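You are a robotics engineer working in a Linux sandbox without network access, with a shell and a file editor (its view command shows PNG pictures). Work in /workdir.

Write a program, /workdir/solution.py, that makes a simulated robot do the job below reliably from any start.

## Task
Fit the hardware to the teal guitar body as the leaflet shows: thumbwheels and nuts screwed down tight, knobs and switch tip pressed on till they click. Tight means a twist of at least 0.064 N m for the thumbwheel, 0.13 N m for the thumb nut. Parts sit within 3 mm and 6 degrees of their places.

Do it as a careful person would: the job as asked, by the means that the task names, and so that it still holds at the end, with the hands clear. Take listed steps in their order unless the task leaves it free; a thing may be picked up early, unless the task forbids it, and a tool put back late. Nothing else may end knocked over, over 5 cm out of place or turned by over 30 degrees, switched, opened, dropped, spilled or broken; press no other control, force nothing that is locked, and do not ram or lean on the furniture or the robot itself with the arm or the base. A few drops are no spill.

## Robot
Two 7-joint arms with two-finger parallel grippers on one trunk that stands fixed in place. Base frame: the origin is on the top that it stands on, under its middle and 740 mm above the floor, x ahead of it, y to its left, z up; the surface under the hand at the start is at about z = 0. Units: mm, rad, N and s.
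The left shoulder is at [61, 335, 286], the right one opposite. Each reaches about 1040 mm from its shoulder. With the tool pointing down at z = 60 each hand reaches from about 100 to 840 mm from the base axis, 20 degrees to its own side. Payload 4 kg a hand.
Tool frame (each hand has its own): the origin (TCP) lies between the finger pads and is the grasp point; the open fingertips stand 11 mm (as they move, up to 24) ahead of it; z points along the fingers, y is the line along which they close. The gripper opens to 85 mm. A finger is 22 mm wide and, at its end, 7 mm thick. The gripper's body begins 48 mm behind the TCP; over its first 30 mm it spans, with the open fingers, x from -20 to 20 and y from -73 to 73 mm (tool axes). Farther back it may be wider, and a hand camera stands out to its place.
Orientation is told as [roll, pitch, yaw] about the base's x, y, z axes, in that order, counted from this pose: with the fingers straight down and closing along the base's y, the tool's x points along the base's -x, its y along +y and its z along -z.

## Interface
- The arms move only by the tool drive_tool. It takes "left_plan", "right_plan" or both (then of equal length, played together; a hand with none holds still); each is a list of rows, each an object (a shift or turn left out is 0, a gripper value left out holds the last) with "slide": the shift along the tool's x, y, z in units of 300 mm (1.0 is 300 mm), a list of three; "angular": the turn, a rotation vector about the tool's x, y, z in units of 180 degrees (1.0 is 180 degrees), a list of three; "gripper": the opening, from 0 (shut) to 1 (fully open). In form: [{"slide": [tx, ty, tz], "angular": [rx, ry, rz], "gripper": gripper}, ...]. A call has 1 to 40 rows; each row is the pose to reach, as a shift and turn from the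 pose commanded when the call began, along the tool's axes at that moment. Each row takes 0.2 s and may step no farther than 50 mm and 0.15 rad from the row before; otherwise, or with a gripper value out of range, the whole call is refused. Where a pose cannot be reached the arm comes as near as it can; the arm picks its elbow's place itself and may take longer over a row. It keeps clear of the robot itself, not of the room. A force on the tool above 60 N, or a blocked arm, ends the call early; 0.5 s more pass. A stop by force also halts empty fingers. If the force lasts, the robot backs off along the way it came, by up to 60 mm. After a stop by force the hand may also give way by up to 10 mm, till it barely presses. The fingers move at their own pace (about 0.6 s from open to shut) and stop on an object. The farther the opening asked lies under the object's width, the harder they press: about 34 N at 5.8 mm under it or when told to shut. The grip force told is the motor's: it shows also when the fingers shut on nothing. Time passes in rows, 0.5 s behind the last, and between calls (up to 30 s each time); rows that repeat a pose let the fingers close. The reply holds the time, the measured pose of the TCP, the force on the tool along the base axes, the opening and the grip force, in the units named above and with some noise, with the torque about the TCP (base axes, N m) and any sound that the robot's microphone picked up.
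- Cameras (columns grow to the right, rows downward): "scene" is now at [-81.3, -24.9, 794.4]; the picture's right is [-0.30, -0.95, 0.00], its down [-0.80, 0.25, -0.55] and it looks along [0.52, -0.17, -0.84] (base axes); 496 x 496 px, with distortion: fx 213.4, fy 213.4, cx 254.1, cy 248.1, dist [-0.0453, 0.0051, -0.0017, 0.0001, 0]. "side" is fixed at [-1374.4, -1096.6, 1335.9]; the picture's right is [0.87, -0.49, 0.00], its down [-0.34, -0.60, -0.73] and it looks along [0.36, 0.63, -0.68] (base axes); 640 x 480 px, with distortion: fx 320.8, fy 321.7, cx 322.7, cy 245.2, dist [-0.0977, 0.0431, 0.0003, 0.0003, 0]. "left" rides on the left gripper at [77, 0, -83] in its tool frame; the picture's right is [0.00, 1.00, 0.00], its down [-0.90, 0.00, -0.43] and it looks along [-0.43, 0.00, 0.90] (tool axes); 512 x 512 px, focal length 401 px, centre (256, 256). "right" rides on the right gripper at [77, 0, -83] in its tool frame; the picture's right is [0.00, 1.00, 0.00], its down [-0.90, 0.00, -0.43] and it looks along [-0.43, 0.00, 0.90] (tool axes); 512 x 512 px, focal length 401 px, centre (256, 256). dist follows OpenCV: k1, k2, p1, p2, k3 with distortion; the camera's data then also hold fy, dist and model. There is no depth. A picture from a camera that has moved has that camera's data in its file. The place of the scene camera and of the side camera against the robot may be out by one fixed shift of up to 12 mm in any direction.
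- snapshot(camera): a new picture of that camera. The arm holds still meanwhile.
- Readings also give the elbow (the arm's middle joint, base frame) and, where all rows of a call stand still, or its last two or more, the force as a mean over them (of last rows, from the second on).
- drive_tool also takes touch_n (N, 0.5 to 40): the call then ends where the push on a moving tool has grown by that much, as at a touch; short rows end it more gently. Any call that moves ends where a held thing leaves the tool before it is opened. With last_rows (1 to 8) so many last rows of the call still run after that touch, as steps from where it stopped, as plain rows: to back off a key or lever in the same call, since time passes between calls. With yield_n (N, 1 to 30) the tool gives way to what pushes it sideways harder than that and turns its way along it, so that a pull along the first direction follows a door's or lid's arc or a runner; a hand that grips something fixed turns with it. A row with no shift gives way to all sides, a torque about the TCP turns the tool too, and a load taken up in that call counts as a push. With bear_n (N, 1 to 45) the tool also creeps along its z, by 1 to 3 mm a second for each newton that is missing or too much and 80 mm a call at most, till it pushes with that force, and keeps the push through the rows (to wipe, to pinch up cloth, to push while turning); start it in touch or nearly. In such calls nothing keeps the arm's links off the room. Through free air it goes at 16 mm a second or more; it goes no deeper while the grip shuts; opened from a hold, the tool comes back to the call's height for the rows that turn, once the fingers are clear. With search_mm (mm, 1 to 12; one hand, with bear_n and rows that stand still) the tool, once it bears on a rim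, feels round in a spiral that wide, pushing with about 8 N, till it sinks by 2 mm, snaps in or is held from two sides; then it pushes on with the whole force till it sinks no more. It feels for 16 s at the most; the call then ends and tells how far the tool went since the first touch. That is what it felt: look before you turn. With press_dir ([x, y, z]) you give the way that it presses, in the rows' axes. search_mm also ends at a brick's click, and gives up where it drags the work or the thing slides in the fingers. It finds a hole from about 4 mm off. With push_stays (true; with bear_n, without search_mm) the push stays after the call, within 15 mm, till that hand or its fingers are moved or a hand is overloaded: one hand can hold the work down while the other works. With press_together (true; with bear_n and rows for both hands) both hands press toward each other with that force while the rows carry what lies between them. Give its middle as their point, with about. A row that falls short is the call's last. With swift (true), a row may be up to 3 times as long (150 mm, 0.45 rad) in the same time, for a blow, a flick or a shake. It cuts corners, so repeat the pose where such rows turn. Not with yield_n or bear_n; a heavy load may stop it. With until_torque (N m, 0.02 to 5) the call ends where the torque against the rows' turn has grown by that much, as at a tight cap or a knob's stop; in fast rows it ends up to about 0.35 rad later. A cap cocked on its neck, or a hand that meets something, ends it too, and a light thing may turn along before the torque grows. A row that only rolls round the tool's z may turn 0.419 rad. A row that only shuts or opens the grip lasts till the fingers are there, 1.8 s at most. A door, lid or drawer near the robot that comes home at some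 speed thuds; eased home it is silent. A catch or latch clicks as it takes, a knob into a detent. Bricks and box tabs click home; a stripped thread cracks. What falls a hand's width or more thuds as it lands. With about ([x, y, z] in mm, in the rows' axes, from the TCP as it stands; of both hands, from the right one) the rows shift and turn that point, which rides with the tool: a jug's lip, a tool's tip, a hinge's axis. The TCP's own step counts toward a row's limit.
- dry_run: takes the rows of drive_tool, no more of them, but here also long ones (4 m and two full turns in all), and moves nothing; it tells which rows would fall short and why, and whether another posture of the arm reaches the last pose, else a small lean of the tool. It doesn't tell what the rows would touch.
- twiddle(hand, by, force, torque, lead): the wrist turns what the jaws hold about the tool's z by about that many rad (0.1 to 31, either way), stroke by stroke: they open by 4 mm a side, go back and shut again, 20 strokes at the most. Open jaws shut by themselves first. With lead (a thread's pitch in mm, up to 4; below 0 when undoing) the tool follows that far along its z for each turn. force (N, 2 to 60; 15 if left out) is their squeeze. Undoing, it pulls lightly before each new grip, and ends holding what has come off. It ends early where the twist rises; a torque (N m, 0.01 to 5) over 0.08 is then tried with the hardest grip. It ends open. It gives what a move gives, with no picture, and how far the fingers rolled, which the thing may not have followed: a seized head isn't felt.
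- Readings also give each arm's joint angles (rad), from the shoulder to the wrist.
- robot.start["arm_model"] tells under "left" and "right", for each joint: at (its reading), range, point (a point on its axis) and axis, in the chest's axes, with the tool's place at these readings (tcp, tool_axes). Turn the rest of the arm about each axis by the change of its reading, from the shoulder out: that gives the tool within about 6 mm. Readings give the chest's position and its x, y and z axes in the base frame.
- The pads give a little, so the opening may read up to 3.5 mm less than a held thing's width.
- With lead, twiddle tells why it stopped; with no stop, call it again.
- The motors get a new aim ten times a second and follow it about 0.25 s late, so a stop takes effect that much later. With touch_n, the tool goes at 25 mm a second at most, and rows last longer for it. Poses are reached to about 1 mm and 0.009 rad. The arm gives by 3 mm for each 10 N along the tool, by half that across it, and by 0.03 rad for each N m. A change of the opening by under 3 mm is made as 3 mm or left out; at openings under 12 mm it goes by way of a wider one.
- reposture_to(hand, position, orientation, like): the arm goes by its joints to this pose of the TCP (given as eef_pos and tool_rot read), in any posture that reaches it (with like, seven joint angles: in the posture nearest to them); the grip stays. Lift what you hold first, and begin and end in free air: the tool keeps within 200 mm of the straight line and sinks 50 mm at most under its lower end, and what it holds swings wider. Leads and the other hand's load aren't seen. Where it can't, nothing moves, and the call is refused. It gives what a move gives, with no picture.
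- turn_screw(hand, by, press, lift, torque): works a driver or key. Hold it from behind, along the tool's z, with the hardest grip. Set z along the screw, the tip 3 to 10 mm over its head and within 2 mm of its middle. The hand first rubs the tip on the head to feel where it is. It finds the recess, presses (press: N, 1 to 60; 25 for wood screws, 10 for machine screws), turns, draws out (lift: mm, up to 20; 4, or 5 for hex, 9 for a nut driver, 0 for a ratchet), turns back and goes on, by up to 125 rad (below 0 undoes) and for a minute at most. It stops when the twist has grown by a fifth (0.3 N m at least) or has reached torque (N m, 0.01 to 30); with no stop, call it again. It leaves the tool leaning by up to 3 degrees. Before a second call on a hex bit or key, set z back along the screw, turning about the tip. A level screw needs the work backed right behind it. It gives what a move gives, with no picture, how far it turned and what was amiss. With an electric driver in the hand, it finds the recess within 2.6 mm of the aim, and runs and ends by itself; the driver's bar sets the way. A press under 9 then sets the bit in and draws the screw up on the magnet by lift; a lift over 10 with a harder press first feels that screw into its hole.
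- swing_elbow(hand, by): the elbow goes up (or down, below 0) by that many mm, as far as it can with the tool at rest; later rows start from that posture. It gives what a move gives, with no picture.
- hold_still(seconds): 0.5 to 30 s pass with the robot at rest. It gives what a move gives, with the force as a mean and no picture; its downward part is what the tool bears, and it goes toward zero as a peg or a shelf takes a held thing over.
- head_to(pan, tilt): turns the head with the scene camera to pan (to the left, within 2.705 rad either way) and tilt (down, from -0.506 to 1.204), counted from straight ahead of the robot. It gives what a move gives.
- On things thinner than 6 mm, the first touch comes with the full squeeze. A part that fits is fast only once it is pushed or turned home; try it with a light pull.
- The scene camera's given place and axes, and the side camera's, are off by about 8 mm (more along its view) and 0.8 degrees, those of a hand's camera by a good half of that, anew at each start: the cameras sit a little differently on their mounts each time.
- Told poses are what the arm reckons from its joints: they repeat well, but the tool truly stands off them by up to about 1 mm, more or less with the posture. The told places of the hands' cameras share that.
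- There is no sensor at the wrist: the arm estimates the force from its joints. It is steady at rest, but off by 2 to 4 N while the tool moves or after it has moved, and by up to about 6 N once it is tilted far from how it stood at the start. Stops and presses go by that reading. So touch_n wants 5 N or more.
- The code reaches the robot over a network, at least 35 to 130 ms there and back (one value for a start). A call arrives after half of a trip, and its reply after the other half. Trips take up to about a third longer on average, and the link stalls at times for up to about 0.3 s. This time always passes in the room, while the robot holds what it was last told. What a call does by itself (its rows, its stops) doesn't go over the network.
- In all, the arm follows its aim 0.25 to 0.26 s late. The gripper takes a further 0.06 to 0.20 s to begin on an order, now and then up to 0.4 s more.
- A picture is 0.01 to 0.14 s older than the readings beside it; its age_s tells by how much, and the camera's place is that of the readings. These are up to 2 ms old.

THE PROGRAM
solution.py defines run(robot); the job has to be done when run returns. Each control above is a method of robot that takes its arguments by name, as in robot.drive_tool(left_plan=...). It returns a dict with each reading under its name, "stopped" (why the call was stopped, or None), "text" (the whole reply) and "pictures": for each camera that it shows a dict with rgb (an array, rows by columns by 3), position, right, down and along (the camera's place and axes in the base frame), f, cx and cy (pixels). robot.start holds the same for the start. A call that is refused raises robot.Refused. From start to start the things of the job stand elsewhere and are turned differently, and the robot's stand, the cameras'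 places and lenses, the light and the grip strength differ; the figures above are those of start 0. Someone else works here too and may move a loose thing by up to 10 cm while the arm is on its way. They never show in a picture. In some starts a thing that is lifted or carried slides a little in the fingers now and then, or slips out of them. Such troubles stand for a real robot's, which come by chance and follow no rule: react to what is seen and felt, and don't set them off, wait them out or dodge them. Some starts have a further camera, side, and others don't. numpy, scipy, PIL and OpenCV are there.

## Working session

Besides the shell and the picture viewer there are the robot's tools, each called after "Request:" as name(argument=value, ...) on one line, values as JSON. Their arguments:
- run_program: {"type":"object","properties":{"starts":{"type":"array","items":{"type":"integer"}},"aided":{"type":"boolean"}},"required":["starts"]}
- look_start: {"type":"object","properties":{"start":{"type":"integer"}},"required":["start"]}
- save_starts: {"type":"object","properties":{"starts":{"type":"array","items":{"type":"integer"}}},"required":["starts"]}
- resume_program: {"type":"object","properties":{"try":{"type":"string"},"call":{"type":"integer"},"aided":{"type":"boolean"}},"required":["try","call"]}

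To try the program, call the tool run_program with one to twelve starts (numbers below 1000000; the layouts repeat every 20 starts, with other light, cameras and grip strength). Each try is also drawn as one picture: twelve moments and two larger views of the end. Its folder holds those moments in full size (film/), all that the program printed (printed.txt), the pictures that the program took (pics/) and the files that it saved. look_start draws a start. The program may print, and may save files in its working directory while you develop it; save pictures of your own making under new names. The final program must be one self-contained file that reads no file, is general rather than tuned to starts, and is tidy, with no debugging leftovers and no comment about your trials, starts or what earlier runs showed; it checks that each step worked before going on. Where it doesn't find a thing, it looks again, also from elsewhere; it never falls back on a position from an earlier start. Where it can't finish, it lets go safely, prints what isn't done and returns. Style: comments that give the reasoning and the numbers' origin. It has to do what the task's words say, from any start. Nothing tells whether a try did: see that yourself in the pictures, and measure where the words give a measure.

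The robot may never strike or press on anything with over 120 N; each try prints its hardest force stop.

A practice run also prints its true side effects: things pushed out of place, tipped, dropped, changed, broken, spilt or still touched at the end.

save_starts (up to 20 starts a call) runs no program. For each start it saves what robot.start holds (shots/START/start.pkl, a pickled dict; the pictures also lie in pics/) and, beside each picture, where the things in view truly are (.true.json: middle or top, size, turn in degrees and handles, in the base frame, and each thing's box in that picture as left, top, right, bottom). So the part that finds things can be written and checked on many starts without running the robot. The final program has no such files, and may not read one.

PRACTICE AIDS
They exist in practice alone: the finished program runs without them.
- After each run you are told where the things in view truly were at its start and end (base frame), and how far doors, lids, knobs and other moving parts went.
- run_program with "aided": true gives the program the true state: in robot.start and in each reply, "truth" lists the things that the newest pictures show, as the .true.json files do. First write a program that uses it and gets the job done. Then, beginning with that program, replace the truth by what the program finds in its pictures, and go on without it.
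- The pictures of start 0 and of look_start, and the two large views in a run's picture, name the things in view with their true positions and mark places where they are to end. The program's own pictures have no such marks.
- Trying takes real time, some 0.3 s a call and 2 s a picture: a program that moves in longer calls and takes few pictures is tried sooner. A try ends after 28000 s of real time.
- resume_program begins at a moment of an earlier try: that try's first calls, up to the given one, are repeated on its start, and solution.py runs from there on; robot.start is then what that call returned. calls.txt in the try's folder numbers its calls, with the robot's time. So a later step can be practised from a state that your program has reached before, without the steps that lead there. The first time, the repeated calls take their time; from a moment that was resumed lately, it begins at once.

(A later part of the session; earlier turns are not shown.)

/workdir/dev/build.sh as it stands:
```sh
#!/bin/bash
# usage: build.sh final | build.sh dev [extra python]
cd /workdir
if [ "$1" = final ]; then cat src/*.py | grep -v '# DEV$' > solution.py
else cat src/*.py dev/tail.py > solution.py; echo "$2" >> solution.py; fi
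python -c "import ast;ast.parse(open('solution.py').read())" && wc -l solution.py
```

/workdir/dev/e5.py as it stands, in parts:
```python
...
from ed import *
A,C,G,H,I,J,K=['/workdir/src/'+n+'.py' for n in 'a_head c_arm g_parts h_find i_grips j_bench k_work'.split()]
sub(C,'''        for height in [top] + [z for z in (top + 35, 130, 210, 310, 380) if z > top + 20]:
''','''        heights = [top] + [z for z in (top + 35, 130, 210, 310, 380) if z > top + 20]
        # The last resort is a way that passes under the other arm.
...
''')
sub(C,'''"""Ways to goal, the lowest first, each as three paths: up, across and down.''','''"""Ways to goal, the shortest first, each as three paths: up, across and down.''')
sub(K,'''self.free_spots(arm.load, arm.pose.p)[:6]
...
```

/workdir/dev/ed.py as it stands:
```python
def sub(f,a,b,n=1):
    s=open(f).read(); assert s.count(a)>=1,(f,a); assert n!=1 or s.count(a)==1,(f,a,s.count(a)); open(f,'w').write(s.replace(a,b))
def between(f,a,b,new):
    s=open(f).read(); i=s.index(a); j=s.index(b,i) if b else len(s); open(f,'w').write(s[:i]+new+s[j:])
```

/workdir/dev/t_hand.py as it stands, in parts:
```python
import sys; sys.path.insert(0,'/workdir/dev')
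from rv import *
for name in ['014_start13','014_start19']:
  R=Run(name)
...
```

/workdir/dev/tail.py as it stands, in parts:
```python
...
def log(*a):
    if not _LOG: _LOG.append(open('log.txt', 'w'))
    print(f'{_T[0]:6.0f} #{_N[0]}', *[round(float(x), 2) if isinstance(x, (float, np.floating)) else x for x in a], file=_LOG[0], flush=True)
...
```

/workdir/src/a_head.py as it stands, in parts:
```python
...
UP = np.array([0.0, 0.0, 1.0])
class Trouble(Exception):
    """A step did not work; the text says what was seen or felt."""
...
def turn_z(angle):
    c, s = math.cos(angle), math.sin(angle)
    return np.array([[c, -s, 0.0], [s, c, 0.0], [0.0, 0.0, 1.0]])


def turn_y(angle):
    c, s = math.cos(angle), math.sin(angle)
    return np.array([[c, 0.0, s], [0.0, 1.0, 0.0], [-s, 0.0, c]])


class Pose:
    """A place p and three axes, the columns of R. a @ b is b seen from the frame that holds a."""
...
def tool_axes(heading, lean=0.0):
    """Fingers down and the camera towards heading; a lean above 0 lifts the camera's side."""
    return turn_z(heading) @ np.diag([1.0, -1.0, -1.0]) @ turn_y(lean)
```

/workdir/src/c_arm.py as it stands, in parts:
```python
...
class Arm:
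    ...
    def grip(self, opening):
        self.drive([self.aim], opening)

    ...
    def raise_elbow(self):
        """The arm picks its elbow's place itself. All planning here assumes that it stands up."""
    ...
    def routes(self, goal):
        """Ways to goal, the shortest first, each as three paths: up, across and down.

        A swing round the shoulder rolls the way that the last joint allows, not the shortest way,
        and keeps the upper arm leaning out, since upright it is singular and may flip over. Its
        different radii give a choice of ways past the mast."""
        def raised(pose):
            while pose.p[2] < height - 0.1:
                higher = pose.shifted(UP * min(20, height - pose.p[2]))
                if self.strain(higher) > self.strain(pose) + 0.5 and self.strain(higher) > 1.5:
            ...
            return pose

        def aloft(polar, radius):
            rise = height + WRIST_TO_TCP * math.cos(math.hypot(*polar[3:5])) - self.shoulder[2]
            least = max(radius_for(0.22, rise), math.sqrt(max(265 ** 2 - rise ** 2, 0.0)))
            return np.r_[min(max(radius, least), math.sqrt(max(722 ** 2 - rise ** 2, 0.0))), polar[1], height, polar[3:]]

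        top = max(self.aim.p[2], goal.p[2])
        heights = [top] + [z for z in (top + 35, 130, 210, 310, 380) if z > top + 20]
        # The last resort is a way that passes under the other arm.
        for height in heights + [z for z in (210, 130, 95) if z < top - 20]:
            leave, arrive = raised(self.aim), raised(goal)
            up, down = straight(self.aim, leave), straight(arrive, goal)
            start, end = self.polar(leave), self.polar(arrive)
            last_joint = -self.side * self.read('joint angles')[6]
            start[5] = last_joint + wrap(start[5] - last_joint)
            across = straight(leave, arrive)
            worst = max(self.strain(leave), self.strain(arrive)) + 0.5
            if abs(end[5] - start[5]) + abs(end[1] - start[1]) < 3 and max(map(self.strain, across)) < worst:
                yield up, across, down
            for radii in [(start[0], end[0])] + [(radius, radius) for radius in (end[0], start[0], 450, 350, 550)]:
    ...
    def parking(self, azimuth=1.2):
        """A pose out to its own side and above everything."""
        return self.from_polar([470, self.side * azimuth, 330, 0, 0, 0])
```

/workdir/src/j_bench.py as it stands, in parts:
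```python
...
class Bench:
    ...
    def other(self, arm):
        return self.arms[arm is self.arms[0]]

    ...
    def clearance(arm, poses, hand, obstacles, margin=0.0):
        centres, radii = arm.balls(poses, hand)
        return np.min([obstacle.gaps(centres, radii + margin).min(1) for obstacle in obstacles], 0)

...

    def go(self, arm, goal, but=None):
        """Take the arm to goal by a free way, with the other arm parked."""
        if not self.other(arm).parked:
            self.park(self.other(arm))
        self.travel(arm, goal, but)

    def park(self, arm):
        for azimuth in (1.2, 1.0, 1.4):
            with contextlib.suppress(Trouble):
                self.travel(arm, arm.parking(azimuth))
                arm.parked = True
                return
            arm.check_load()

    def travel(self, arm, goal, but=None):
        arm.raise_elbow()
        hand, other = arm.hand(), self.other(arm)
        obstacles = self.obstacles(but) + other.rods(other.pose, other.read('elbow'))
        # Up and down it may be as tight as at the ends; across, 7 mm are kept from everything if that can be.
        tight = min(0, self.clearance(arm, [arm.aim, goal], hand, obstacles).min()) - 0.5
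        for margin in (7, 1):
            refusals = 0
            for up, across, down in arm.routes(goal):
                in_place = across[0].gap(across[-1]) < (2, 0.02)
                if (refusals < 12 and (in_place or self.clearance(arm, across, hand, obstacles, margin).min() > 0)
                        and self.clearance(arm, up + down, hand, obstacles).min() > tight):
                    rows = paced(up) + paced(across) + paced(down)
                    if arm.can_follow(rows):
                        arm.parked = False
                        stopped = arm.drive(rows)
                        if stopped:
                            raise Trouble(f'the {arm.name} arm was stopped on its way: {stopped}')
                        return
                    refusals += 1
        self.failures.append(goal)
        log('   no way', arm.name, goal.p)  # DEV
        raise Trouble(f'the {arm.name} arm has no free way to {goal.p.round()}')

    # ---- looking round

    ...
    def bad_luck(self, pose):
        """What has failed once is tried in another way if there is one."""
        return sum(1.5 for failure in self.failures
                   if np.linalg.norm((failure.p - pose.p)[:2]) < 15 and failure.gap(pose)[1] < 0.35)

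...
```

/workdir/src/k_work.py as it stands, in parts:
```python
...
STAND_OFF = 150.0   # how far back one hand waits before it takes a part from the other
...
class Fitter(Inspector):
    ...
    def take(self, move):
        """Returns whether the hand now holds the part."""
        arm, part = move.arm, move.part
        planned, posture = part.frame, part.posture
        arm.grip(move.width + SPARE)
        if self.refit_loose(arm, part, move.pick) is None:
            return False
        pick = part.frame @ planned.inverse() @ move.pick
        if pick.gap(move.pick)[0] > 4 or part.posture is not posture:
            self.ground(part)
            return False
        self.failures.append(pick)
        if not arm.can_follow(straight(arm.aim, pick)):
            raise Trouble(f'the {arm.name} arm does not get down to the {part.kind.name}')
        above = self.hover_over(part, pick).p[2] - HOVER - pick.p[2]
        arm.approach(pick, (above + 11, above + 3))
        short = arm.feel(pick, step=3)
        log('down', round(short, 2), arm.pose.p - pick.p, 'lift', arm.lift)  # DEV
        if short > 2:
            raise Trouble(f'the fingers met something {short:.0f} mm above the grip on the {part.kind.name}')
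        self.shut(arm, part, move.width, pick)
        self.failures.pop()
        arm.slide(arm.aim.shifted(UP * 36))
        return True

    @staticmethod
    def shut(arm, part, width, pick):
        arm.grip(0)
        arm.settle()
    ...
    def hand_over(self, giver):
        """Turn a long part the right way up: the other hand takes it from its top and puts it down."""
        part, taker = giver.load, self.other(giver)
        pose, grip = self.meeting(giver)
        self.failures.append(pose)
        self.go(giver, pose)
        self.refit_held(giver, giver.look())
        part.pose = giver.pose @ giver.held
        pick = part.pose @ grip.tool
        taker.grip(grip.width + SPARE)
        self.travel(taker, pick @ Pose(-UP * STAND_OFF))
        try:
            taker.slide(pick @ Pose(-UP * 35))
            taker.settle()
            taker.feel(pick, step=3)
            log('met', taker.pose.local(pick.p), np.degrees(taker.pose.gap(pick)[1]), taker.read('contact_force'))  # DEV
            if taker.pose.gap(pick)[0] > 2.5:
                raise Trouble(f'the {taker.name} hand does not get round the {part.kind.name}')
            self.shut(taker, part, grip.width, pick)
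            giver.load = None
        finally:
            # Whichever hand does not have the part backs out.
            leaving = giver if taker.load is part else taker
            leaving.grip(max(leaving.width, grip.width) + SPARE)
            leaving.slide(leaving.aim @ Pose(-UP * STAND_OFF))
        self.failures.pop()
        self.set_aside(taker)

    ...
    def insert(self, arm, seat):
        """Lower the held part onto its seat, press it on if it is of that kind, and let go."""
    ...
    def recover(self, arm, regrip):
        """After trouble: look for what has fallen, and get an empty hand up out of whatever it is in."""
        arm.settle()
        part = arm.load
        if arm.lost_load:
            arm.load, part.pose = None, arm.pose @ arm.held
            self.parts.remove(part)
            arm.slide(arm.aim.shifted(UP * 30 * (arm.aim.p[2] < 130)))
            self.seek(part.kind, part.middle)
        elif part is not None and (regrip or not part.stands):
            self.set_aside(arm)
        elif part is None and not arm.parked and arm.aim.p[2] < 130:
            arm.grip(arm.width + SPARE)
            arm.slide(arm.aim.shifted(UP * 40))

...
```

```bash
cd /workdir; grep -c 'no way' runs/01[24]*/log.txt; cat > dev/e6.py <<'E'
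import sys; sys.path.insert(0,'/workdir/dev')
from ed import *
A,C,G,H,I,J,K=['/workdir/src/'+n+'.py' for n in 'a_head c_arm g_parts h_find i_grips j_bench k_work'.split()]
sub(C,'''        heights = [top] + [z for z in (top + 35, 130, 210, 310, 380) if z > top + 20]
        # The last resort is a way that passes under the other arm.
        for height in heights + [z for z in (210, 130, 95) if z < top - 20]:
''','''        # The last resort is a way that passes under the other arm.
        for height in ([top] + [z for z in (top + 35, 130, 210, 310, 380) if z > top + 20]
                       + [z for z in (210, 130, 95) if z < top - 20]):
''')
between(J,'    def go(self, arm, goal, but=None):','        arm.raise_elbow()','''    def go(self, arm, goal, but=None):
        """Take the arm to goal, with the other arm parked; if there is no direct way, from its own parking place."""
        self.park(self.other(arm))
        if not self.travel(arm, goal, but) and (arm.parked or not self.park(arm) or not self.travel(arm, goal, but)):
            self.failures.append(goal)
            raise Trouble(f'the {arm.name} arm has no free way to {goal.p.round()}')

    def park(self, arm):
        if not arm.parked:
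            arm.parked = any(self.travel(arm, arm.parking(azimuth)) for azimuth in (1.2, 1.0, 1.4))
        return arm.parked

    def travel(self, arm, goal, but=None):
        """Returns whether there was a free way."""
''')
sub(J,'''                        return
                    refusals += 1
        self.failures.append(goal)
        log('   no way', arm.name, goal.p)  # DEV
        raise Trouble(f'the {arm.name} arm has no free way to {goal.p.round()}')
''','''                        return True
                    refusals += 1
        log('   no way', arm.name, goal.p)  # DEV
        return False
''')
sub(K,'''        self.travel(taker, pick @ Pose(-UP * STAND_OFF))
''','''        if not self.travel(taker, pick @ Pose(-UP * STAND_OFF)):
            raise Trouble(f'the {taker.name} hand has no free way to the other')
''')
sub(K,'''            if arm.lost_load:
                arm.load = None
            if not arm.parked:
                self.park(arm)
''','''            if arm.lost_load:
                arm.load = None
        for arm in self.arms * 2:
            with contextlib.suppress(Trouble):
                self.park(arm)
''')
E
python dev/e6.py; python dev/t_hand.py | tail -9; dev/build.sh dev "def only(f): return drills(f, [(BRIDGE,'lie'),(SILVER_PICKUP,'drop'),(TAILPIECE,'drop'),(BLACK_PICKUP,'lie'),(GUARD,'drop'),(BRIDGE,'drop'),(TONE_KNOB,'drop'),(WHEEL,'body')])"
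```

```text
runs/012_start13/log.txt:0
runs/012_start2/log.txt:0
runs/012_start5/log.txt:0
runs/012_start8/log.txt:0
runs/012_start9/log.txt:0
runs/014_start10/log.txt:0
runs/014_start13/log.txt:0
runs/014_start17/log.txt:0
runs/014_start19/log.txt:2
runs/014_start5/log.txt:0
runs/014_start8/log.txt:2
tailpiece lies left cost 0.4 at [400.   0. 220.] z [ 0.92  0.38 -0.  ] [-0.27  0.65 -0.71] grip 0.0 gap 14 [ 1.4  1.   0.   1.8  1.3  1.7 -0.5] [ 0.3  0.5  0.   1.7 -0.9  1.2 -1.1] 0.5s
neck pickup lies right cost 0.3 at [400.   0. 220.] z [-0.5   0.5  -0.71] [ 0.84  0.07 -0.54] grip 1.1 gap 19 [ 0.3  0.7  0.   1.5 -0.7  1.4  1.1] [ 1.5  0.5  0.   2.   1.3  1.1 -0.4] 0.4s
neck pickup inv right cost 0.3 at [ 450. -150.  330.] z [ 0.38  0.92 -0.  ] [-0.38 -0.92  0.  ] grip 0.0 gap 22 [-0.4  0.6  0.   2.4 -1.6  1.6 -1. ] [ 0.3  0.9  0.   1.3 -1.5  1.6  1.4] 0.5s
pickguard inv right cost 2.0 at [ 450. -150.  330.] z [ 0.  1. -0.] [-0. -1.  0.] grip 1.0 gap 26 [-0.3  0.7  0.   2.  -1.3  1.7 -0.1] [ 0.3  0.6  0.   2.  -1.9  1.4 -0.1] 0.5s
bridge lies right cost 3.7 at [400.   0. 220.] z [ 0.  1. -0.] [-0. -0. -1.] grip 0.0 gap 21 [ 0.1  0.9  0.   2.2 -1.6  1.6 -1.6] [ 0.7  0.3  0.   1.7 -0.   1.1 -0.1] 0.4s
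   no way right [400.   0. 220.]
   no way right [ 230.31 -768.06  330.  ]
   no way right [ 313.94 -725.49  330.  ]
   no way right [ 139.88 -793.16  330.  ]
2345 solution.py
Traceback (most recent call last):
  File "/workdir/dev/t_hand.py", line 17, in <module>
    b.go(g,pose); part.pose=pose@g.held; b.travel(tk,pick@Pose(-UP*STAND_OFF)); set_pose(tk,pick,grip.width); tk.load=part; tk.held=gripped(pick,part); tk.holding=grip.width; g.load=None
    ~~~~^^^^^^^^
  File "<string>", line 1392, in go
ds.Trouble: the right arm has no free way to [400.   0. 220.]
```

```bash
cd /workdir; python dev/t_hand2.py 2>&1 | sed -n '25,42p'
```

```text
23 380 17.0 -79 Rod 50 53 1.0945959957202676
24 130 17.0 -29 Room 47 53 0.8496263100180307
25 130 17.0 -55 Rod 50 53 0.8496263100180307
26 130 17.0 -144 Room 47 53 inf
27 130 17.0 -55 Rod 50 53 0.8496263100180307
28 130 17.0 -55 Rod 50 53 0.8496263100180307
29 130 17.0 -63 Room 47 53 0.8496263100180307
30 95 17.0 -30 Room 47 53 0.8338783627037356
31 95 17.0 -26 Prism 2 53 1.1256052655383948
32 95 17.0 -135 Room 47 53 inf
33 95 17.0 -50 Room 47 53 0.8338783627037356
34 95 17.0 -26 Prism 2 53 1.0766286697495469
35 95 17.0 -63 Room 47 53 0.8338783627037356
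[ 360.   -470.71    2.  ] [inf, inf, inf, inf]
[ 300.   -470.71    2.  ] [inf, inf, inf, inf]
[ 636.   -494.71    0.  ] [inf, inf, inf, inf]
[312.   117.29   2.  ] [0.4, 0.4, 0.4, 0.4]
[ 252.   -518.71    2.  ] [inf, inf, inf, inf]
```

```bash
cd /workdir; cat > dev/e7.py <<'E'
import sys; sys.path.insert(0,'/workdir/dev')
from ed import *
A,C,G,H,I,J,K=['/workdir/src/'+n+'.py' for n in 'a_head c_arm g_parts h_find i_grips j_bench k_work'.split()]
sub(C,'''        # The last resort is a way that passes under the other arm.
        for height in ([top] + [z for z in (top + 35, 130, 210, 310, 380) if z > top + 20]
                       + [z for z in (210, 130, 95) if z < top - 20]):
''','''        for height in [top] + [z for z in (top + 35, 130, 210, 310, 380) if z > top + 20]:
''')
sub(C,'the shortest first','the lowest first')
between(J,'    def go(self, arm, goal, but=None):','    def travel(','''    def go(self, arm, goal, but=None):
        """Take the arm to goal by a free way, with the other arm parked."""
        self.park(self.other(arm))
        if not (self.travel(arm, goal, but) or self.to_middle(arm) and self.travel(arm, goal, but)):
            self.failures.append(goal)
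            raise Trouble(f'the {arm.name} arm has no free way to {goal.p.round()}')

    def park(self, arm):
        def parks():
            return any(self.travel(arm, arm.parking(azimuth)) for azimuth in (1.2, 1.0, 1.4))

        arm.parked = arm.parked or parks() or self.to_middle(arm) and parks()

    def to_middle(self, arm):
        """From low over the body there are ways under the other arm and past the mast that others lack."""
        if self.room is None or np.linalg.norm(arm.aim.p - self.body.p) < 150:
            return False
        poses = [Pose(self.body.p + UP * 85, tool_axes(heading)) for heading in np.arange(8) * math.pi / 4]
        return any(self.travel(arm, pose) for pose in sorted(poses, key=arm.strain)[:3])

''')
E
python dev/e7.py; python dev/t_hand.py | tail -9; dev/build.sh dev "def only(f): return drills(f, [(BRIDGE,'lie'),(SILVER_PICKUP,'drop'),(TAILPIECE,'drop'),(BLACK_PICKUP,'lie'),(GUARD,'drop'),(BRIDGE,'drop'),(TONE_KNOB,'drop'),(WHEEL,'body')])"
```

```text
bridge inv right cost 3.7 at [400.   0. 220.] z [ 0.  1. -0.] [ 0.22 -0.83 -0.52] grip 0.0 gap 22 [ 0.1  0.9  0.   2.2 -1.6  1.6  0.4] [ 0.   0.5  0.   2.4 -1.7  1.   0.1] 0.4s
   no way right [400.   0. 220.]
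tailpiece lies right cost 1.0 at [400.   0. 220.] z [ 0.92 -0.38 -0.  ] [-0.  0. -1.] grip 0.0 gap 14 [1.4 1.  0.  1.8 1.3 1.7 1.9] [0.8 0.5 0.  1.4 0.  1.2 1.1] 0.7s
   no way right [ 230.31 -768.06  330.  ]
   no way right [ 313.94 -725.49  330.  ]
   no way right [ 139.88 -793.16  330.  ]
   no way right [299.18  62.9  130.65]
   no way right [299.18  62.9  130.65]
   no way right [299.18  62.9  130.65]
2351 solution.py
Traceback (most recent call last):
  File "/workdir/dev/t_hand.py", line 18, in <module>
    set_pose(g,pose@Pose(-UP*STAND_OFF)); b.park(g); assert g.parked
                                                            ^^^^^^^^
AssertionError
```

```bash
cd /workdir; cat > dev/e8.py <<'E'
import sys; sys.path.insert(0,'/workdir/dev')
from ed import *
A,C,G,H,I,J,K=['/workdir/src/'+n+'.py' for n in 'a_head c_arm g_parts h_find i_grips j_bench k_work'.split()]
between(K,'''        steps = np.arange(16) * math.pi / 8
        turns = [turn_z(yaw) @ turn_y''','''        raise Trouble(f'there is no room to turn''','''        steps = np.arange(16) * math.pi / 8
        turns = [turn_z(yaw) @ turn_y(tilt) @ tool_axes(roll) for yaw in steps for tilt in steps[1:5] for roll in steps]
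        options = []
        for place, axes in itertools.product(((420, 0, 200), (450, 130, 330), (450, -130, 330)), turns):
            pose = Pose(place, axes)
            stops = [(arm, tool @ Pose(-UP * back)) for back in (0, STAND_OFF)
                     for arm, tool in ((giver, pose), (taker, pose @ held @ grip.tool))]
            # Neither hand points upwards or reaches across from the other's side.
            if all(stop.R[2, 2] < 0.2 and arm.side * stop.R[1, 2] < 0.05 for arm, stop in stops):
                strain = sum(arm.strain(stop) for arm, stop in stops)
                options += [(strain + place[2] / 100 + self.bad_luck(pose), pose, stops)] * (strain < math.inf)
        obstacles = self.obstacles()
        for _, pose, stops in sorted(options, key=lambda option: option[0]):
            if all(self.clearance(arm, [stop], mine, obstacles, 10)[0] > 0 for arm, stop in stops):
                return pose, grip
''')
E
python dev/e8.py; sed -i "s/\['014_start13','014_start19'\]/['014_start13','014_start19','014_start8','014_start17']/" dev/t_hand.py; python dev/t_hand.py | cut -c1-200; dev/build.sh dev "def only(f): return drills(f, [(BRIDGE,'lie'),(SILVER_PICKUP,'drop'),(TAILPIECE,'drop'),(BLACK_PICKUP,'lie'),(GUARD,'drop'),(BRIDGE,'drop'),(TONE_KNOB,'drop'),(WHEEL,'body')])"
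```

```text
bridge lies right cost 0.3 at [420.   0. 200.] z [ 0.    0.71 -0.71] [-0.38 -0.65 -0.65] grip 0.0 gap 16 [ 0.3  0.4  0.   2.  -1.2  0.8  0.2] [ 0.2  0.6  0.   1.8 -0.8  1.3  0.4] 0.2s
bridge inv right cost 0.3 at [ 450. -130.  330.] z [ 0.38  0.92 -0.  ] [-0.38 -0.92  0.  ] grip 0.0 gap 23 [-0.3  0.6  0.   2.4 -1.7  1.6 -1. ] [ 0.3  0.9  0.   1.3 -1.5  1.7  1.4] 0.3s
tailpiece lies left cost 0.4 at [420.   0. 200.] z [ 0.71 -0.   -0.71] [ 0.  1. -0.] grip 0.0 gap 14 [1.2 0.4 0.  2.1 1.3 0.7 0.9] [ 0.   1.   0.   2.  -1.6  1.6 -1. ] 0.4s
neck pickup lies right cost 0.3 at [420.   0. 200.] z [ 0.    0.92 -0.38] [ 0.88 -0.18 -0.43] grip 1.1 gap 19 [ 0.1  0.7  0.   2.1 -1.6  1.2  2. ] [ 1.4  0.6  0.   2.4  1.9  1.1 -0.4] 0.3s
   no way left [240.58  26.88 241.44]
neck pickup inv right cost 0.3 at [ 450. -130.  330.] z [ 0.38  0.92 -0.  ] [-0.38 -0.92  0.  ] grip 0.0 gap 22 [-0.3  0.6  0.   2.4 -1.7  1.6 -1. ] [ 0.3  0.9  0.   1.4 -1.5  1.7  1.4] 0.3s
pickguard inv right cost 2.0 at [ 450. -130.  330.] z [ 0.  1. -0.] [-0. -1.  0.] grip 1.0 gap 26 [-0.3  0.7  0.   2.  -1.3  1.7 -0. ] [ 0.3  0.6  0.   2.  -1.8  1.4 -0.1] 0.3s
bridge lies right cost 3.7 at [420.   0. 200.] z [ 0.  1. -0.] [-0. -0. -1.] grip 0.0 gap 21 [ 0.1  1.   0.   2.1 -1.6  1.6 -1.6] [ 0.7  0.4  0.   1.7 -0.   1.1 -0.1] 0.3s
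   no way right [420.   0. 200.]
bridge inv right cost 3.7 at [420.   0. 200.] z [ 0.  1. -0.] [ 0.22 -0.83 -0.52] grip 0.0 gap 22 [ 0.1  1.   0.   2.1 -1.6  1.6  0.4] [ 0.   0.6  0.   2.3 -1.7  1.   0.2] 0.2s
   no way right [420.   0. 200.]
tailpiece lies right cost 1.0 at [450. 130. 330.] z [-0.27  0.65 -0.71] [-0.1  -0.75 -0.65] grip 0.0 gap 14 [ 0.5  0.6  0.   1.2 -0.8  1.3 -0.3] [-0.1  0.5  0.   1.6 -0.8  1.5  0.2] 0.5s
neck pickup lies left cost 0.4 at [ 450. -130.  330.] z [-0.27 -0.65 -0.71] [-0.01  0.74 -0.68] grip 1.1 gap 19 [ 0.5  0.6  0.   1.2 -0.8  1.3  0.1] [-0.1  0.4  0.   1.6 -0.8  1.4  0.1] 0.4s
neck pickup inv left cost 1.1 at [420.   0. 200.] z [-0. -1. -0.] [ 0.    0.99 -0.15] grip 0.0 gap 26 [ 0.1  1.   0.   2.1 -1.6  1.6 -0. ] [-0.   0.7  0.   2.2 -1.5  1.4 -0.3] 0.4s
pickguard inv left cost 2.0 at [420.   0. 200.] z [-0. -1. -0.] [0. 1. 0.] grip 1.0 gap 26 [ 0.1  1.   0.   2.1 -1.6  1.6 -0.8] [-0.1  1.1  0.   2.2 -1.5  1.6 -0.6] 0.3s
no place
bridge lies right cost 0.6 at [420.   0. 200.] z [ 0.  1. -0.] [-0. -0. -1.] grip 0.0 gap 16 [ 0.1  1.   0.   2.1 -1.6  1.6 -1.6] [ 0.8  0.4  0.   1.6 -0.   1.1 -0.8] 0.3s
bridge inv right cost 0.6 at [ 450. -130.  330.] z [ 0.  1. -0.] [-0. -1.  0.] grip 0.0 gap 23 [-0.3  0.7  0.   2.  -1.3  1.7 -0. ] [ 0.3  0.8  0.   2.  -1.8  1.5  0. ] 0.3s
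tailpiece lies left cost 0.5 at [420.   0. 200.] z [ 0.71 -0.   -0.71] [ 0.  1. -0.] grip 0.0 gap 14 [1.2 0.4 0.  2.1 1.3 0.7 0.9] [ 0.   1.   0.   2.  -1.6  1.6 -1. ] 0.4s
neck pickup lies right cost 1.7 at [420.   0. 200.] z [ 0.    0.71 -0.71] [-0.38 -0.65 -0.65] grip 0.0 gap 23 [ 0.3  0.4  0.   2.  -1.2  0.8  0.2] [ 0.2  0.6  0.   1.8 -0.8  1.3  0.9] 0.3s
neck pickup inv right cost 1.7 at [ 450. -130.  330.] z [ 0.    0.92 -0.38] [-0.31 -0.95  0.06] grip 0.0 gap 20 [-0.2  0.4  0.   1.9 -1.1  1.4  1.6] [ 0.3  0.9  0.   1.7 -1.6  1.6 -1.2] 0.4s
pickguard inv right cost 2.0 at [ 450. -130.  330.] z [ 0.  1. -0.] [-0. -1.  0.] grip 1.0 gap 26 [-0.3  0.7  0.   2.  -1.3  1.7 -0. ] [ 0.3  0.6  0.   2.  -1.8  1.4 -0.1] 0.4s
bridge lies right cost 2.3 at [420.   0. 200.] z [-0.35  0.85 -0.38] [ 0.76  0.02 -0.65] grip 0.0 gap 19 [ 0.1  0.8  0.   1.8 -1.1  1.4 -1.4] [1.3 0.5 0.  2.2 1.4 0.9 0.5] 0.4s
bridge inv right cost 2.3 at [420.   0. 200.] z [ 0.  1. -0.] [-0.   -0.9  -0.43] grip 0.0 gap 19 [ 0.1  1.   0.   2.1 -1.6  1.6 -0. ] [-0.   0.7  0.   2.2 -1.4  1.1 -0.3] 0.4s
tailpiece lies left cost 1.6 at [420.   0. 200.] z [-0. -1. -0.] [ 0.92 -0.   -0.38] grip 0.0 gap 20 [ 0.1  1.   0.   2.1 -1.6  1.6 -0.4] [1.3 0.5 0.  2.3 1.6 1.1 0.1] 0.4s
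neck pickup lies right cost 0.3 at [420.   0. 200.] z [ 0.38 -0.   -0.92] [-0.09 -1.   -0.04] grip 1.1 gap 19 [ 0.9  0.4  0.   1.8  0.5  0.7 -1.7] [-0.   1.   0.   2.1 -1.5  1.5 -1.2] 0.3s
neck pickup inv right cost 0.3 at [420.   0. 200.] z [ 0.  1. -0.] [-0. -1.  0.] grip 0.0 gap 22 [ 0.1  1.   0.   2.1 -1.6  1.6  1.5] [-0.   1.   0.   2.3 -1.5  1.6 -1.4] 0.2s
pickguard inv left cost 1.9 at [420.   0. 200.] z [-0. -1. -0.] [0. 1. 0.] grip 1.0 gap 26 [ 0.1  1.   0.   2.1 -1.6  1.6 -0. ] [-0.1  1.1  0.   2.1 -1.5  1.6  0.1] 0.2s
2353 solution.py
<string>:1421: UserWarning: Gimbal lock detected. Setting third angle to zero since it is not possible to uniquely determine all angles.
<sys>:0: UserWarning: Gimbal lock detected. Setting third angle to zero since it is not possible to uniquely determine all angles.
```

Request:
run_program(starts=[13,8,2,19])

```text
start 13: the program ran to its end; ended at 1825 s after 1366 calls; force stops 0; side effects: none; picture: runs/015_start13/film.png
truly, at the start (base frame, mm): tailpiece spacer middle [481.0, 215.0, 6.0], turned 132.0 degrees; guitar bridge middle [311.0, 72.0, 9.0], turned 140.0 degrees; tailpiece middle [417.0, 50.0, 8.0], turned -90.0 degrees; neck pickup middle [327.0, -629.0, 13.0], turned -152.0 degrees; pickup ring middle [92.0, -573.0, 4.0], turned 143.0 degrees; pickup ring middle [550.0, -699.0, 4.0], turned -153.0 degrees; pickguard middle [502.0, -483.0, 16.0], turned -76.0 degrees; switch ring middle [526.0, -581.0, 16.0], turned -76.0 degrees; thumbwheel middle [147.0, 92.0, 4.0], turned 134.0 degrees; thumb nut middle [582.0, 93.0, 6.0], turned 164.0 degrees; thumb nut middle [421.0, 232.0, 8.0], turned -18.0 degrees; volume knob middle [211.0, 228.0, 10.0], turned 89.0 degrees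; volume knob middle [538.0, 67.0, 8.0], turned 102.0 degrees; tone knob middle [448.0, 142.0, 10.0], turned 169.0 degrees; tone knob middle [362.0, 190.0, 10.0], turned -59.0 degrees; switch tip middle [588.0, 147.0, 6.0], turned -108.0 degrees
truly, at the end (base frame, mm): 
The bridge is not at [316. 116.]; looking for it.
Trying again: no hand had room to take a bridge.
The bridge is not at [318. 111.]; looking for it.
Trying again: no hand had room to take a bridge.
Trying again: the fingers met something 11 mm above the grip on the bridge.
Trying again: the fingers met something 5 mm above the grip on the bridge.
The bridge is not at [309. 116.]; looking for it.
Trying again: no hand had room to take a bridge.
The bridge is not at [306. 117.]; looking for it.
The bridge is not at [328. 119.]; looking for it.
Trying again: no hand had room to take a bridge.
Trying again: the fingers met something 13 mm above the grip on the bridge.
The bridge is not at [319. 114.]; looking for it.
drill failed bridge no hand had room to take a bridge
Not done: thumbwheel, thumbwheel, bridge, spacer, spacer, tailpiece, thumb nut, thumb nut, bridge pickup, neck pickup, pickup ring, pickup ring, pickguard, switch ring, switch tip, tone knob, tone knob, volume knob, volume knob.
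Trying again: the neck pickup has left the fingers.
drill done neck pickup [ 265. -459.   13.]
drill done tailpiece [ 384. -531.    8.]
drill done bridge pickup [ 229. -591.   13.]
drill done pickguard [624. 237.   2.]
drill failed bridge 'NoneType' object has no attribute 'arm'
Not done: thumbwheel, thumbwheel, bridge, spacer, spacer, tailpiece, thumb nut, thumb nut, bridge pickup, neck pickup, pickup ring, pickup ring, pickguard, switch ring, switch tip, tone knob, tone knob, volume knob, volume knob.
drill done tone knob [252. 165.  10.]
drill done thumbwheel [144. -74.   4.]
Not done: thumbwheel, thumbwheel, bridge, spacer, spacer, tailpiece, thumb nut, thumb nut, bridge pickup, neck pickup, pickup ring, pickup ring, pickguard, switch ring, switch tip, tone knob, tone knob, volume knob, volume knob.

start 8: the program ran to its end; ended at 4621 s after 3129 calls; force stops 0; side effects: none; picture: runs/015_start8/film.png
truly, at the start (base frame, mm): tailpiece spacer middle [560.0, 144.0, 4.0], turned 100.0 degrees; guitar bridge middle [154.0, 211.0, 8.0], turned 62.0 degrees; tailpiece middle [379.0, 145.0, 8.0], turned 85.0 degrees; neck pickup middle [196.0, -382.0, 13.0], turned 90.0 degrees; pickup ring middle [504.0, -578.0, 4.0], turned -87.0 degrees; bridge pickup middle [200.0, -513.0, 13.0], turned -131.0 degrees; pickup ring middle [329.0, -472.0, 6.0], turned 108.0 degrees; pickguard middle [518.0, -396.0, 15.0], turned -62.0 degrees; switch ring middle [564.0, -486.0, 14.0], turned -62.0 degrees; thumbwheel middle [285.0, 196.0, 6.0], turned 175.0 degrees; thumbwheel middle [237.0, 179.0, 6.0], turned 129.0 degrees; thumb nut middle [508.0, 204.0, 8.0], turned 43.0 degrees; thumb nut middle [466.0, 213.0, 8.0], turned -34.0 degrees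; volume knob middle [104.0, 44.0, 8.0], turned 97.0 degrees; volume knob middle [400.0, 265.0, 10.0], turned -11.0 degrees; tone knob middle [420.0, 202.0, 10.0], turned 104.0 degrees
truly, at the end (base frame, mm): tailpiece spacer middle [353.0, 341.0, 6.0], turned -117.0 degrees; guitar bridge middle [477.0, 323.0, 9.0], turned -23.0 degrees; tailpiece middle [240.0, 289.0, 8.0], turned 180.0 degrees; neck pickup middle [230.0, -384.0, 13.0], turned -180.0 degrees; pickup ring middle [504.0, -578.0, 4.0], turned -87.0 degrees; bridge pickup middle [336.0, -360.0, 13.0], turned 0.0 degrees; pickup ring middle [329.0, -472.0, 6.0], turned 108.0 degrees; pickguard middle [696.0, -396.0, 2.0], turned 166.0 degrees; switch ring middle [564.0, -486.0, 14.0], turned -62.0 degrees; thumbwheel middle [285.0, 196.0, 6.0], turned 175.0 degrees; thumb nut middle [508.0, 204.0, 8.0], turned 43.0 degrees; thumb nut middle [466.0, 213.0, 8.0], turned -34.0 degrees; volume knob middle [104.0, 44.0, 8.0], turned 97.0 degrees; volume knob middle [400.0, 265.0, 10.0], turned -11.0 degrees; tone knob middle [420.0, 202.0, 10.0], turned 104.0 degrees; tone knob middle [312.0, 287.0, 10.0], turned -47.0 degrees
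a pickguard.
The pickguard is not at [ 695. -397.]; looking for it.
Trying again: no hand had room to take a pickguard.
The pickguard is not at [ 681. -658.]; looking for it.
The pickguard is not at [ 671. -394.]; looking for it.
Trying again: no hand had room to take a pickguard.
The pickguard is not at [ 681. -658.]; looking for it.
The pickguard is not at [ 685. -393.]; looking for it.
Trying again: no hand had room to take a pickguard.
The pickguard is not at [ 674. -651.]; looking for it.
The pickguard is not at [619. 674.]; looking for it.
Trying again: no hand had room to take a pickguard.
The pickguard is not at [ 675. -658.]; looking for it.
drill failed pickguard no hand had room to take a pickguard
Not done: thumbwheel, thumbwheel, bridge, spacer, spacer, tailpiece, thumb nut, thumb nut, bridge pickup, neck pickup, pickup ring, pickup ring, pickguard, switch ring, switch tip, tone knob, tone knob, volume knob, volume knob.
drill failed bridge 'NoneType' object has no attribute 'arm'
Not done: thumbwheel, thumbwheel, bridge, spacer, spacer, tailpiece, thumb nut, thumb nut, bridge pickup, neck pickup, pickup ring, pickup ring, pickguard, switch ring, switch tip, tone knob, tone knob, volume knob, volume knob.
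drill done tone knob [312. 288.  10.]
The thumbwheel is not at [605. 258.]; looking for it.
The thumbwheel is not at [625. 610.]; looking for it.
Trying again: no hand had room to take a thumbwheel.
The thumbwheel is not at [368. -83.]; looking for it.
Trying again: no hand had room to take a thumbwheel.
Trying again: the fingers shut to 17 mm on a thumbwheel of 8 mm.
Trying again: the fingers shut to 13 mm on a thumbwheel of 8 mm.
The thumbwheel is not at [552. 264.]; looking for it.
Trying again: the fingers shut to 13 mm on a thumbwheel of 8 mm.
Trying again: the fingers met something 12 mm above the grip on the thumbwheel.
Trying again: the fingers met something 11 mm above the grip on the thumbwheel.
drill failed thumbwheel the fingers met something 13 mm above the grip on the thumbwheel
Not done: thumbwheel, thumbwheel, bridge, spacer, spacer, tailpiece, thumb nut, thumb nut, bridge pickup, neck pickup, pickup ring, pickup ring, pickguard, switch ring, switch tip, tone knob, tone knob, volume knob, volume knob.
Not done: thumbwheel, thumbwheel, bridge, spacer, spacer, tailpiece, thumb nut, thumb nut, bridge pickup, neck pickup, pickup ring, pickup ring, pickguard, switch ring, switch tip, tone knob, tone knob, volume knob, volume knob.

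start 2: the program ran to its end; ended at 1185 s after 878 calls; force stops 0; side effects: none; picture: runs/015_start2/film.png
truly, at the start (base frame, mm): tailpiece spacer middle [399.0, 245.0, 6.0], turned 63.0 degrees; guitar bridge middle [380.0, 436.0, 9.0], turned -94.0 degrees; tailpiece middle [405.0, 293.0, 8.0], turned 102.0 degrees; neck pickup middle [254.0, -449.0, 13.0], turned -34.0 degrees; pickup ring middle [598.0, -277.0, 4.0], turned 77.0 degrees; bridge pickup middle [408.0, -387.0, 13.0], turned 27.0 degrees; pickup ring middle [191.0, -336.0, 6.0], turned 41.0 degrees; pickguard middle [483.0, -294.0, 16.0], turned -90.0 degrees; switch ring middle [483.0, -395.0, 16.0], turned -90.0 degrees; thumbwheel middle [465.0, 243.0, 6.0], turned -167.0 degrees; thumb nut middle [560.0, 406.0, 6.0], turned -173.0 degrees; thumb nut middle [141.0, 143.0, 6.0], turned -155.0 degrees; volume knob middle [223.0, 296.0, 10.0], turned 168.0 degrees; volume knob middle [259.0, 344.0, 10.0], turned 88.0 degrees; tone knob middle [327.0, 386.0, 10.0], turned 139.0 degrees; tone knob middle [316.0, 253.0, 10.0], turned 97.0 degrees
truly, at the end (base frame, mm): 
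drill failed bridge 'NoneType' object has no attribute 'arm'
Not done: thumbwheel, thumbwheel, bridge, spacer, spacer, tailpiece, thumb nut, thumb nut, bridge pickup, neck pickup, pickup ring, pickup ring, pickguard, switch ring, switch tip, tone knob, tone knob, volume knob, volume knob.
drill done neck pickup [ 300. -284.   13.]
drill done tailpiece [600. 304.   6.]
drill done bridge pickup [180. 544.  11.]
drill done pickguard [ 421. -296.    4.]
drill failed bridge 'NoneType' object has no attribute 'arm'
Not done: thumbwheel, thumbwheel, bridge, spacer, spacer, tailpiece, thumb nut, thumb nut, bridge pickup, neck pickup, pickup ring, pickup ring, pickguard, switch ring, switch tip, tone knob, tone knob, volume knob, volume knob.
drill done tone knob [156. -20.   8.]
drill done thumbwheel [168. -79.   4.]
Not done: thumbwheel, thumbwheel, bridge, spacer, spacer, tailpiece, thumb nut, thumb nut, bridge pickup, neck pickup, pickup ring, pickup ring, pickguard, switch ring, switch tip, tone knob, tone knob, volume knob, volume knob.

start 19: the program ran to its end; ended at 3436 s after 2473 calls; force stops 0; side effects: none; picture: runs/015_start19/film.png
truly, at the start (base frame, mm): tailpiece spacer middle [322.0, 413.0, 6.0], turned 132.0 degrees; guitar bridge middle [88.0, 449.0, 7.0], turned -118.0 degrees; tailpiece middle [335.0, 329.0, 8.0], turned -13.0 degrees; neck pickup middle [339.0, -289.0, 13.0], turned -5.0 degrees; pickup ring middle [523.0, -410.0, 4.0], turned -94.0 degrees; bridge pickup middle [141.0, -228.0, 13.0], turned -49.0 degrees; pickup ring middle [593.0, -262.0, 4.0], turned -117.0 degrees; pickguard middle [411.0, -230.0, 16.0], turned -91.0 degrees; switch ring middle [409.0, -331.0, 16.0], turned -91.0 degrees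; thumbwheel middle [476.0, 341.0, 4.0], turned -77.0 degrees; thumbwheel middle [399.0, 450.0, 6.0], turned 97.0 degrees; thumb nut middle [428.0, 383.0, 8.0], turned 44.0 degrees; thumb nut middle [229.0, 350.0, 8.0], turned 3.0 degrees; volume knob middle [397.0, 286.0, 10.0], turned 30.0 degrees; volume knob middle [2.0, 196.0, 8.0], turned 30.0 degrees; tone knob middle [199.0, 405.0, 10.0], turned 120.0 degrees
truly, at the end (base frame, mm): guitar bridge middle [251.0, -213.0, 8.0], turned 90.0 degrees; tailpiece middle [312.0, 331.0, 8.0], turned 0.0 degrees; neck pickup middle [276.0, -225.0, 31.0], turned 90.0 degrees; pickup ring middle [523.0, -410.0, 4.0], turned -94.0 degrees; bridge pickup middle [168.0, -211.0, 13.0], turned 0.0 degrees; pickup ring middle [593.0, -262.0, 4.0], turned -117.0 degrees; pickguard middle [215.0, -332.0, 4.0], turned 0.0 degrees; switch ring middle [409.0, -331.0, 16.0], turned -91.0 degrees; thumbwheel middle [476.0, 341.0, 4.0], turned -77.0 degrees; thumbwheel middle [385.0, 450.0, 6.0], turned 98.0 degrees; thumb nut middle [428.0, 383.0, 8.0], turned 44.0 degrees; thumb nut middle [229.0, 350.0, 8.0], turned 3.0 degrees; volume knob middle [397.0, 286.0, 10.0], turned 30.0 degrees; volume knob middle [2.0, 196.0, 8.0], turned 30.0 degrees; tone knob middle [199.0, 405.0, 10.0], turned 120.0 degrees; tone knob middle [670.0, 552.0, 8.0], turned 157.0 degrees
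shut to 16 mm on a bridge of 9 mm.
The bridge is not at [ 250. -218.]; looking for it.
Trying again: no hand had room to take a bridge.
The bridge is not at [  12. -306.]; looking for it.
Trying again: no hand had room to take a bridge.
The bridge is not at [ 248. -206.]; looking for it.
The bridge is not at [ 255. -228.]; looking for it.
drill failed bridge no hand had room to take a bridge
Not done: thumbwheel, thumbwheel, bridge, spacer, spacer, tailpiece, thumb nut, thumb nut, bridge pickup, neck pickup, pickup ring, pickup ring, pickguard, switch ring, switch tip, tone knob, tone knob, volume knob, volume knob.
Trying again: the right hand has no free way to the other.
drill done neck pickup [ 276. -223.   21.]
drill done tailpiece [312. 331.   8.]
drill done bridge pickup [ 168. -210.   13.]
Trying again: the fingers shut to 0 mm on a pickguard of 47 mm.
The pickguard is not at [ 200. -346.]; looking for it.
Trying again: no hand had room to take a pickguard.
drill done pickguard [ 216. -329.    4.]
drill failed bridge 'NoneType' object has no attribute 'arm'
Not done: thumbwheel, thumbwheel, bridge, spacer, spacer, tailpiece, thumb nut, thumb nut, bridge pickup, neck pickup, pickup ring, pickup ring, pickguard, switch ring, switch tip, tone knob, tone knob, volume knob, volume knob.
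The tone knob is not at [670. 552.]; looking for it.
Trying again: no hand had room to take a tone knob.
The tone knob is not at [670. 553.]; looking for it.
Trying again: no hand had room to take a tone knob.
Trying again: neither hand gets to [524. 885.  72.].
The tone knob is not at [518. 886.]; looking for it.
Trying again: no hand had room to take a tone knob.
Trying again: neither hand gets to [645. 681.  72.].
The tone knob is not at [645. 675.]; looking for it.
Trying again: no hand had room to take a tone knob.
Trying again: neither hand gets to [228. 761.  72.].
The tone knob is not at [228. 755.]; looking for it.
drill failed tone knob no hand had room to take a tone knob
Not done: thumbwheel, thumbwheel, bridge, spacer, spacer, tailpiece, thumb nut, thumb nut, bridge pickup, neck pickup, pickup ring, pickup ring, pickguard, switch ring, switch tip, tone knob, tone knob, volume knob, volume knob.
drill done thumbwheel [384. 451.   6.]
Not done: thumbwheel, thumbwheel, bridge, spacer, spacer, tailpiece, thumb nut, thumb nut, bridge pickup, neck pickup, pickup ring, pickup ring, pickguard, switch ring, switch tip, tone knob, tone knob, volume knob, volume knob.
```

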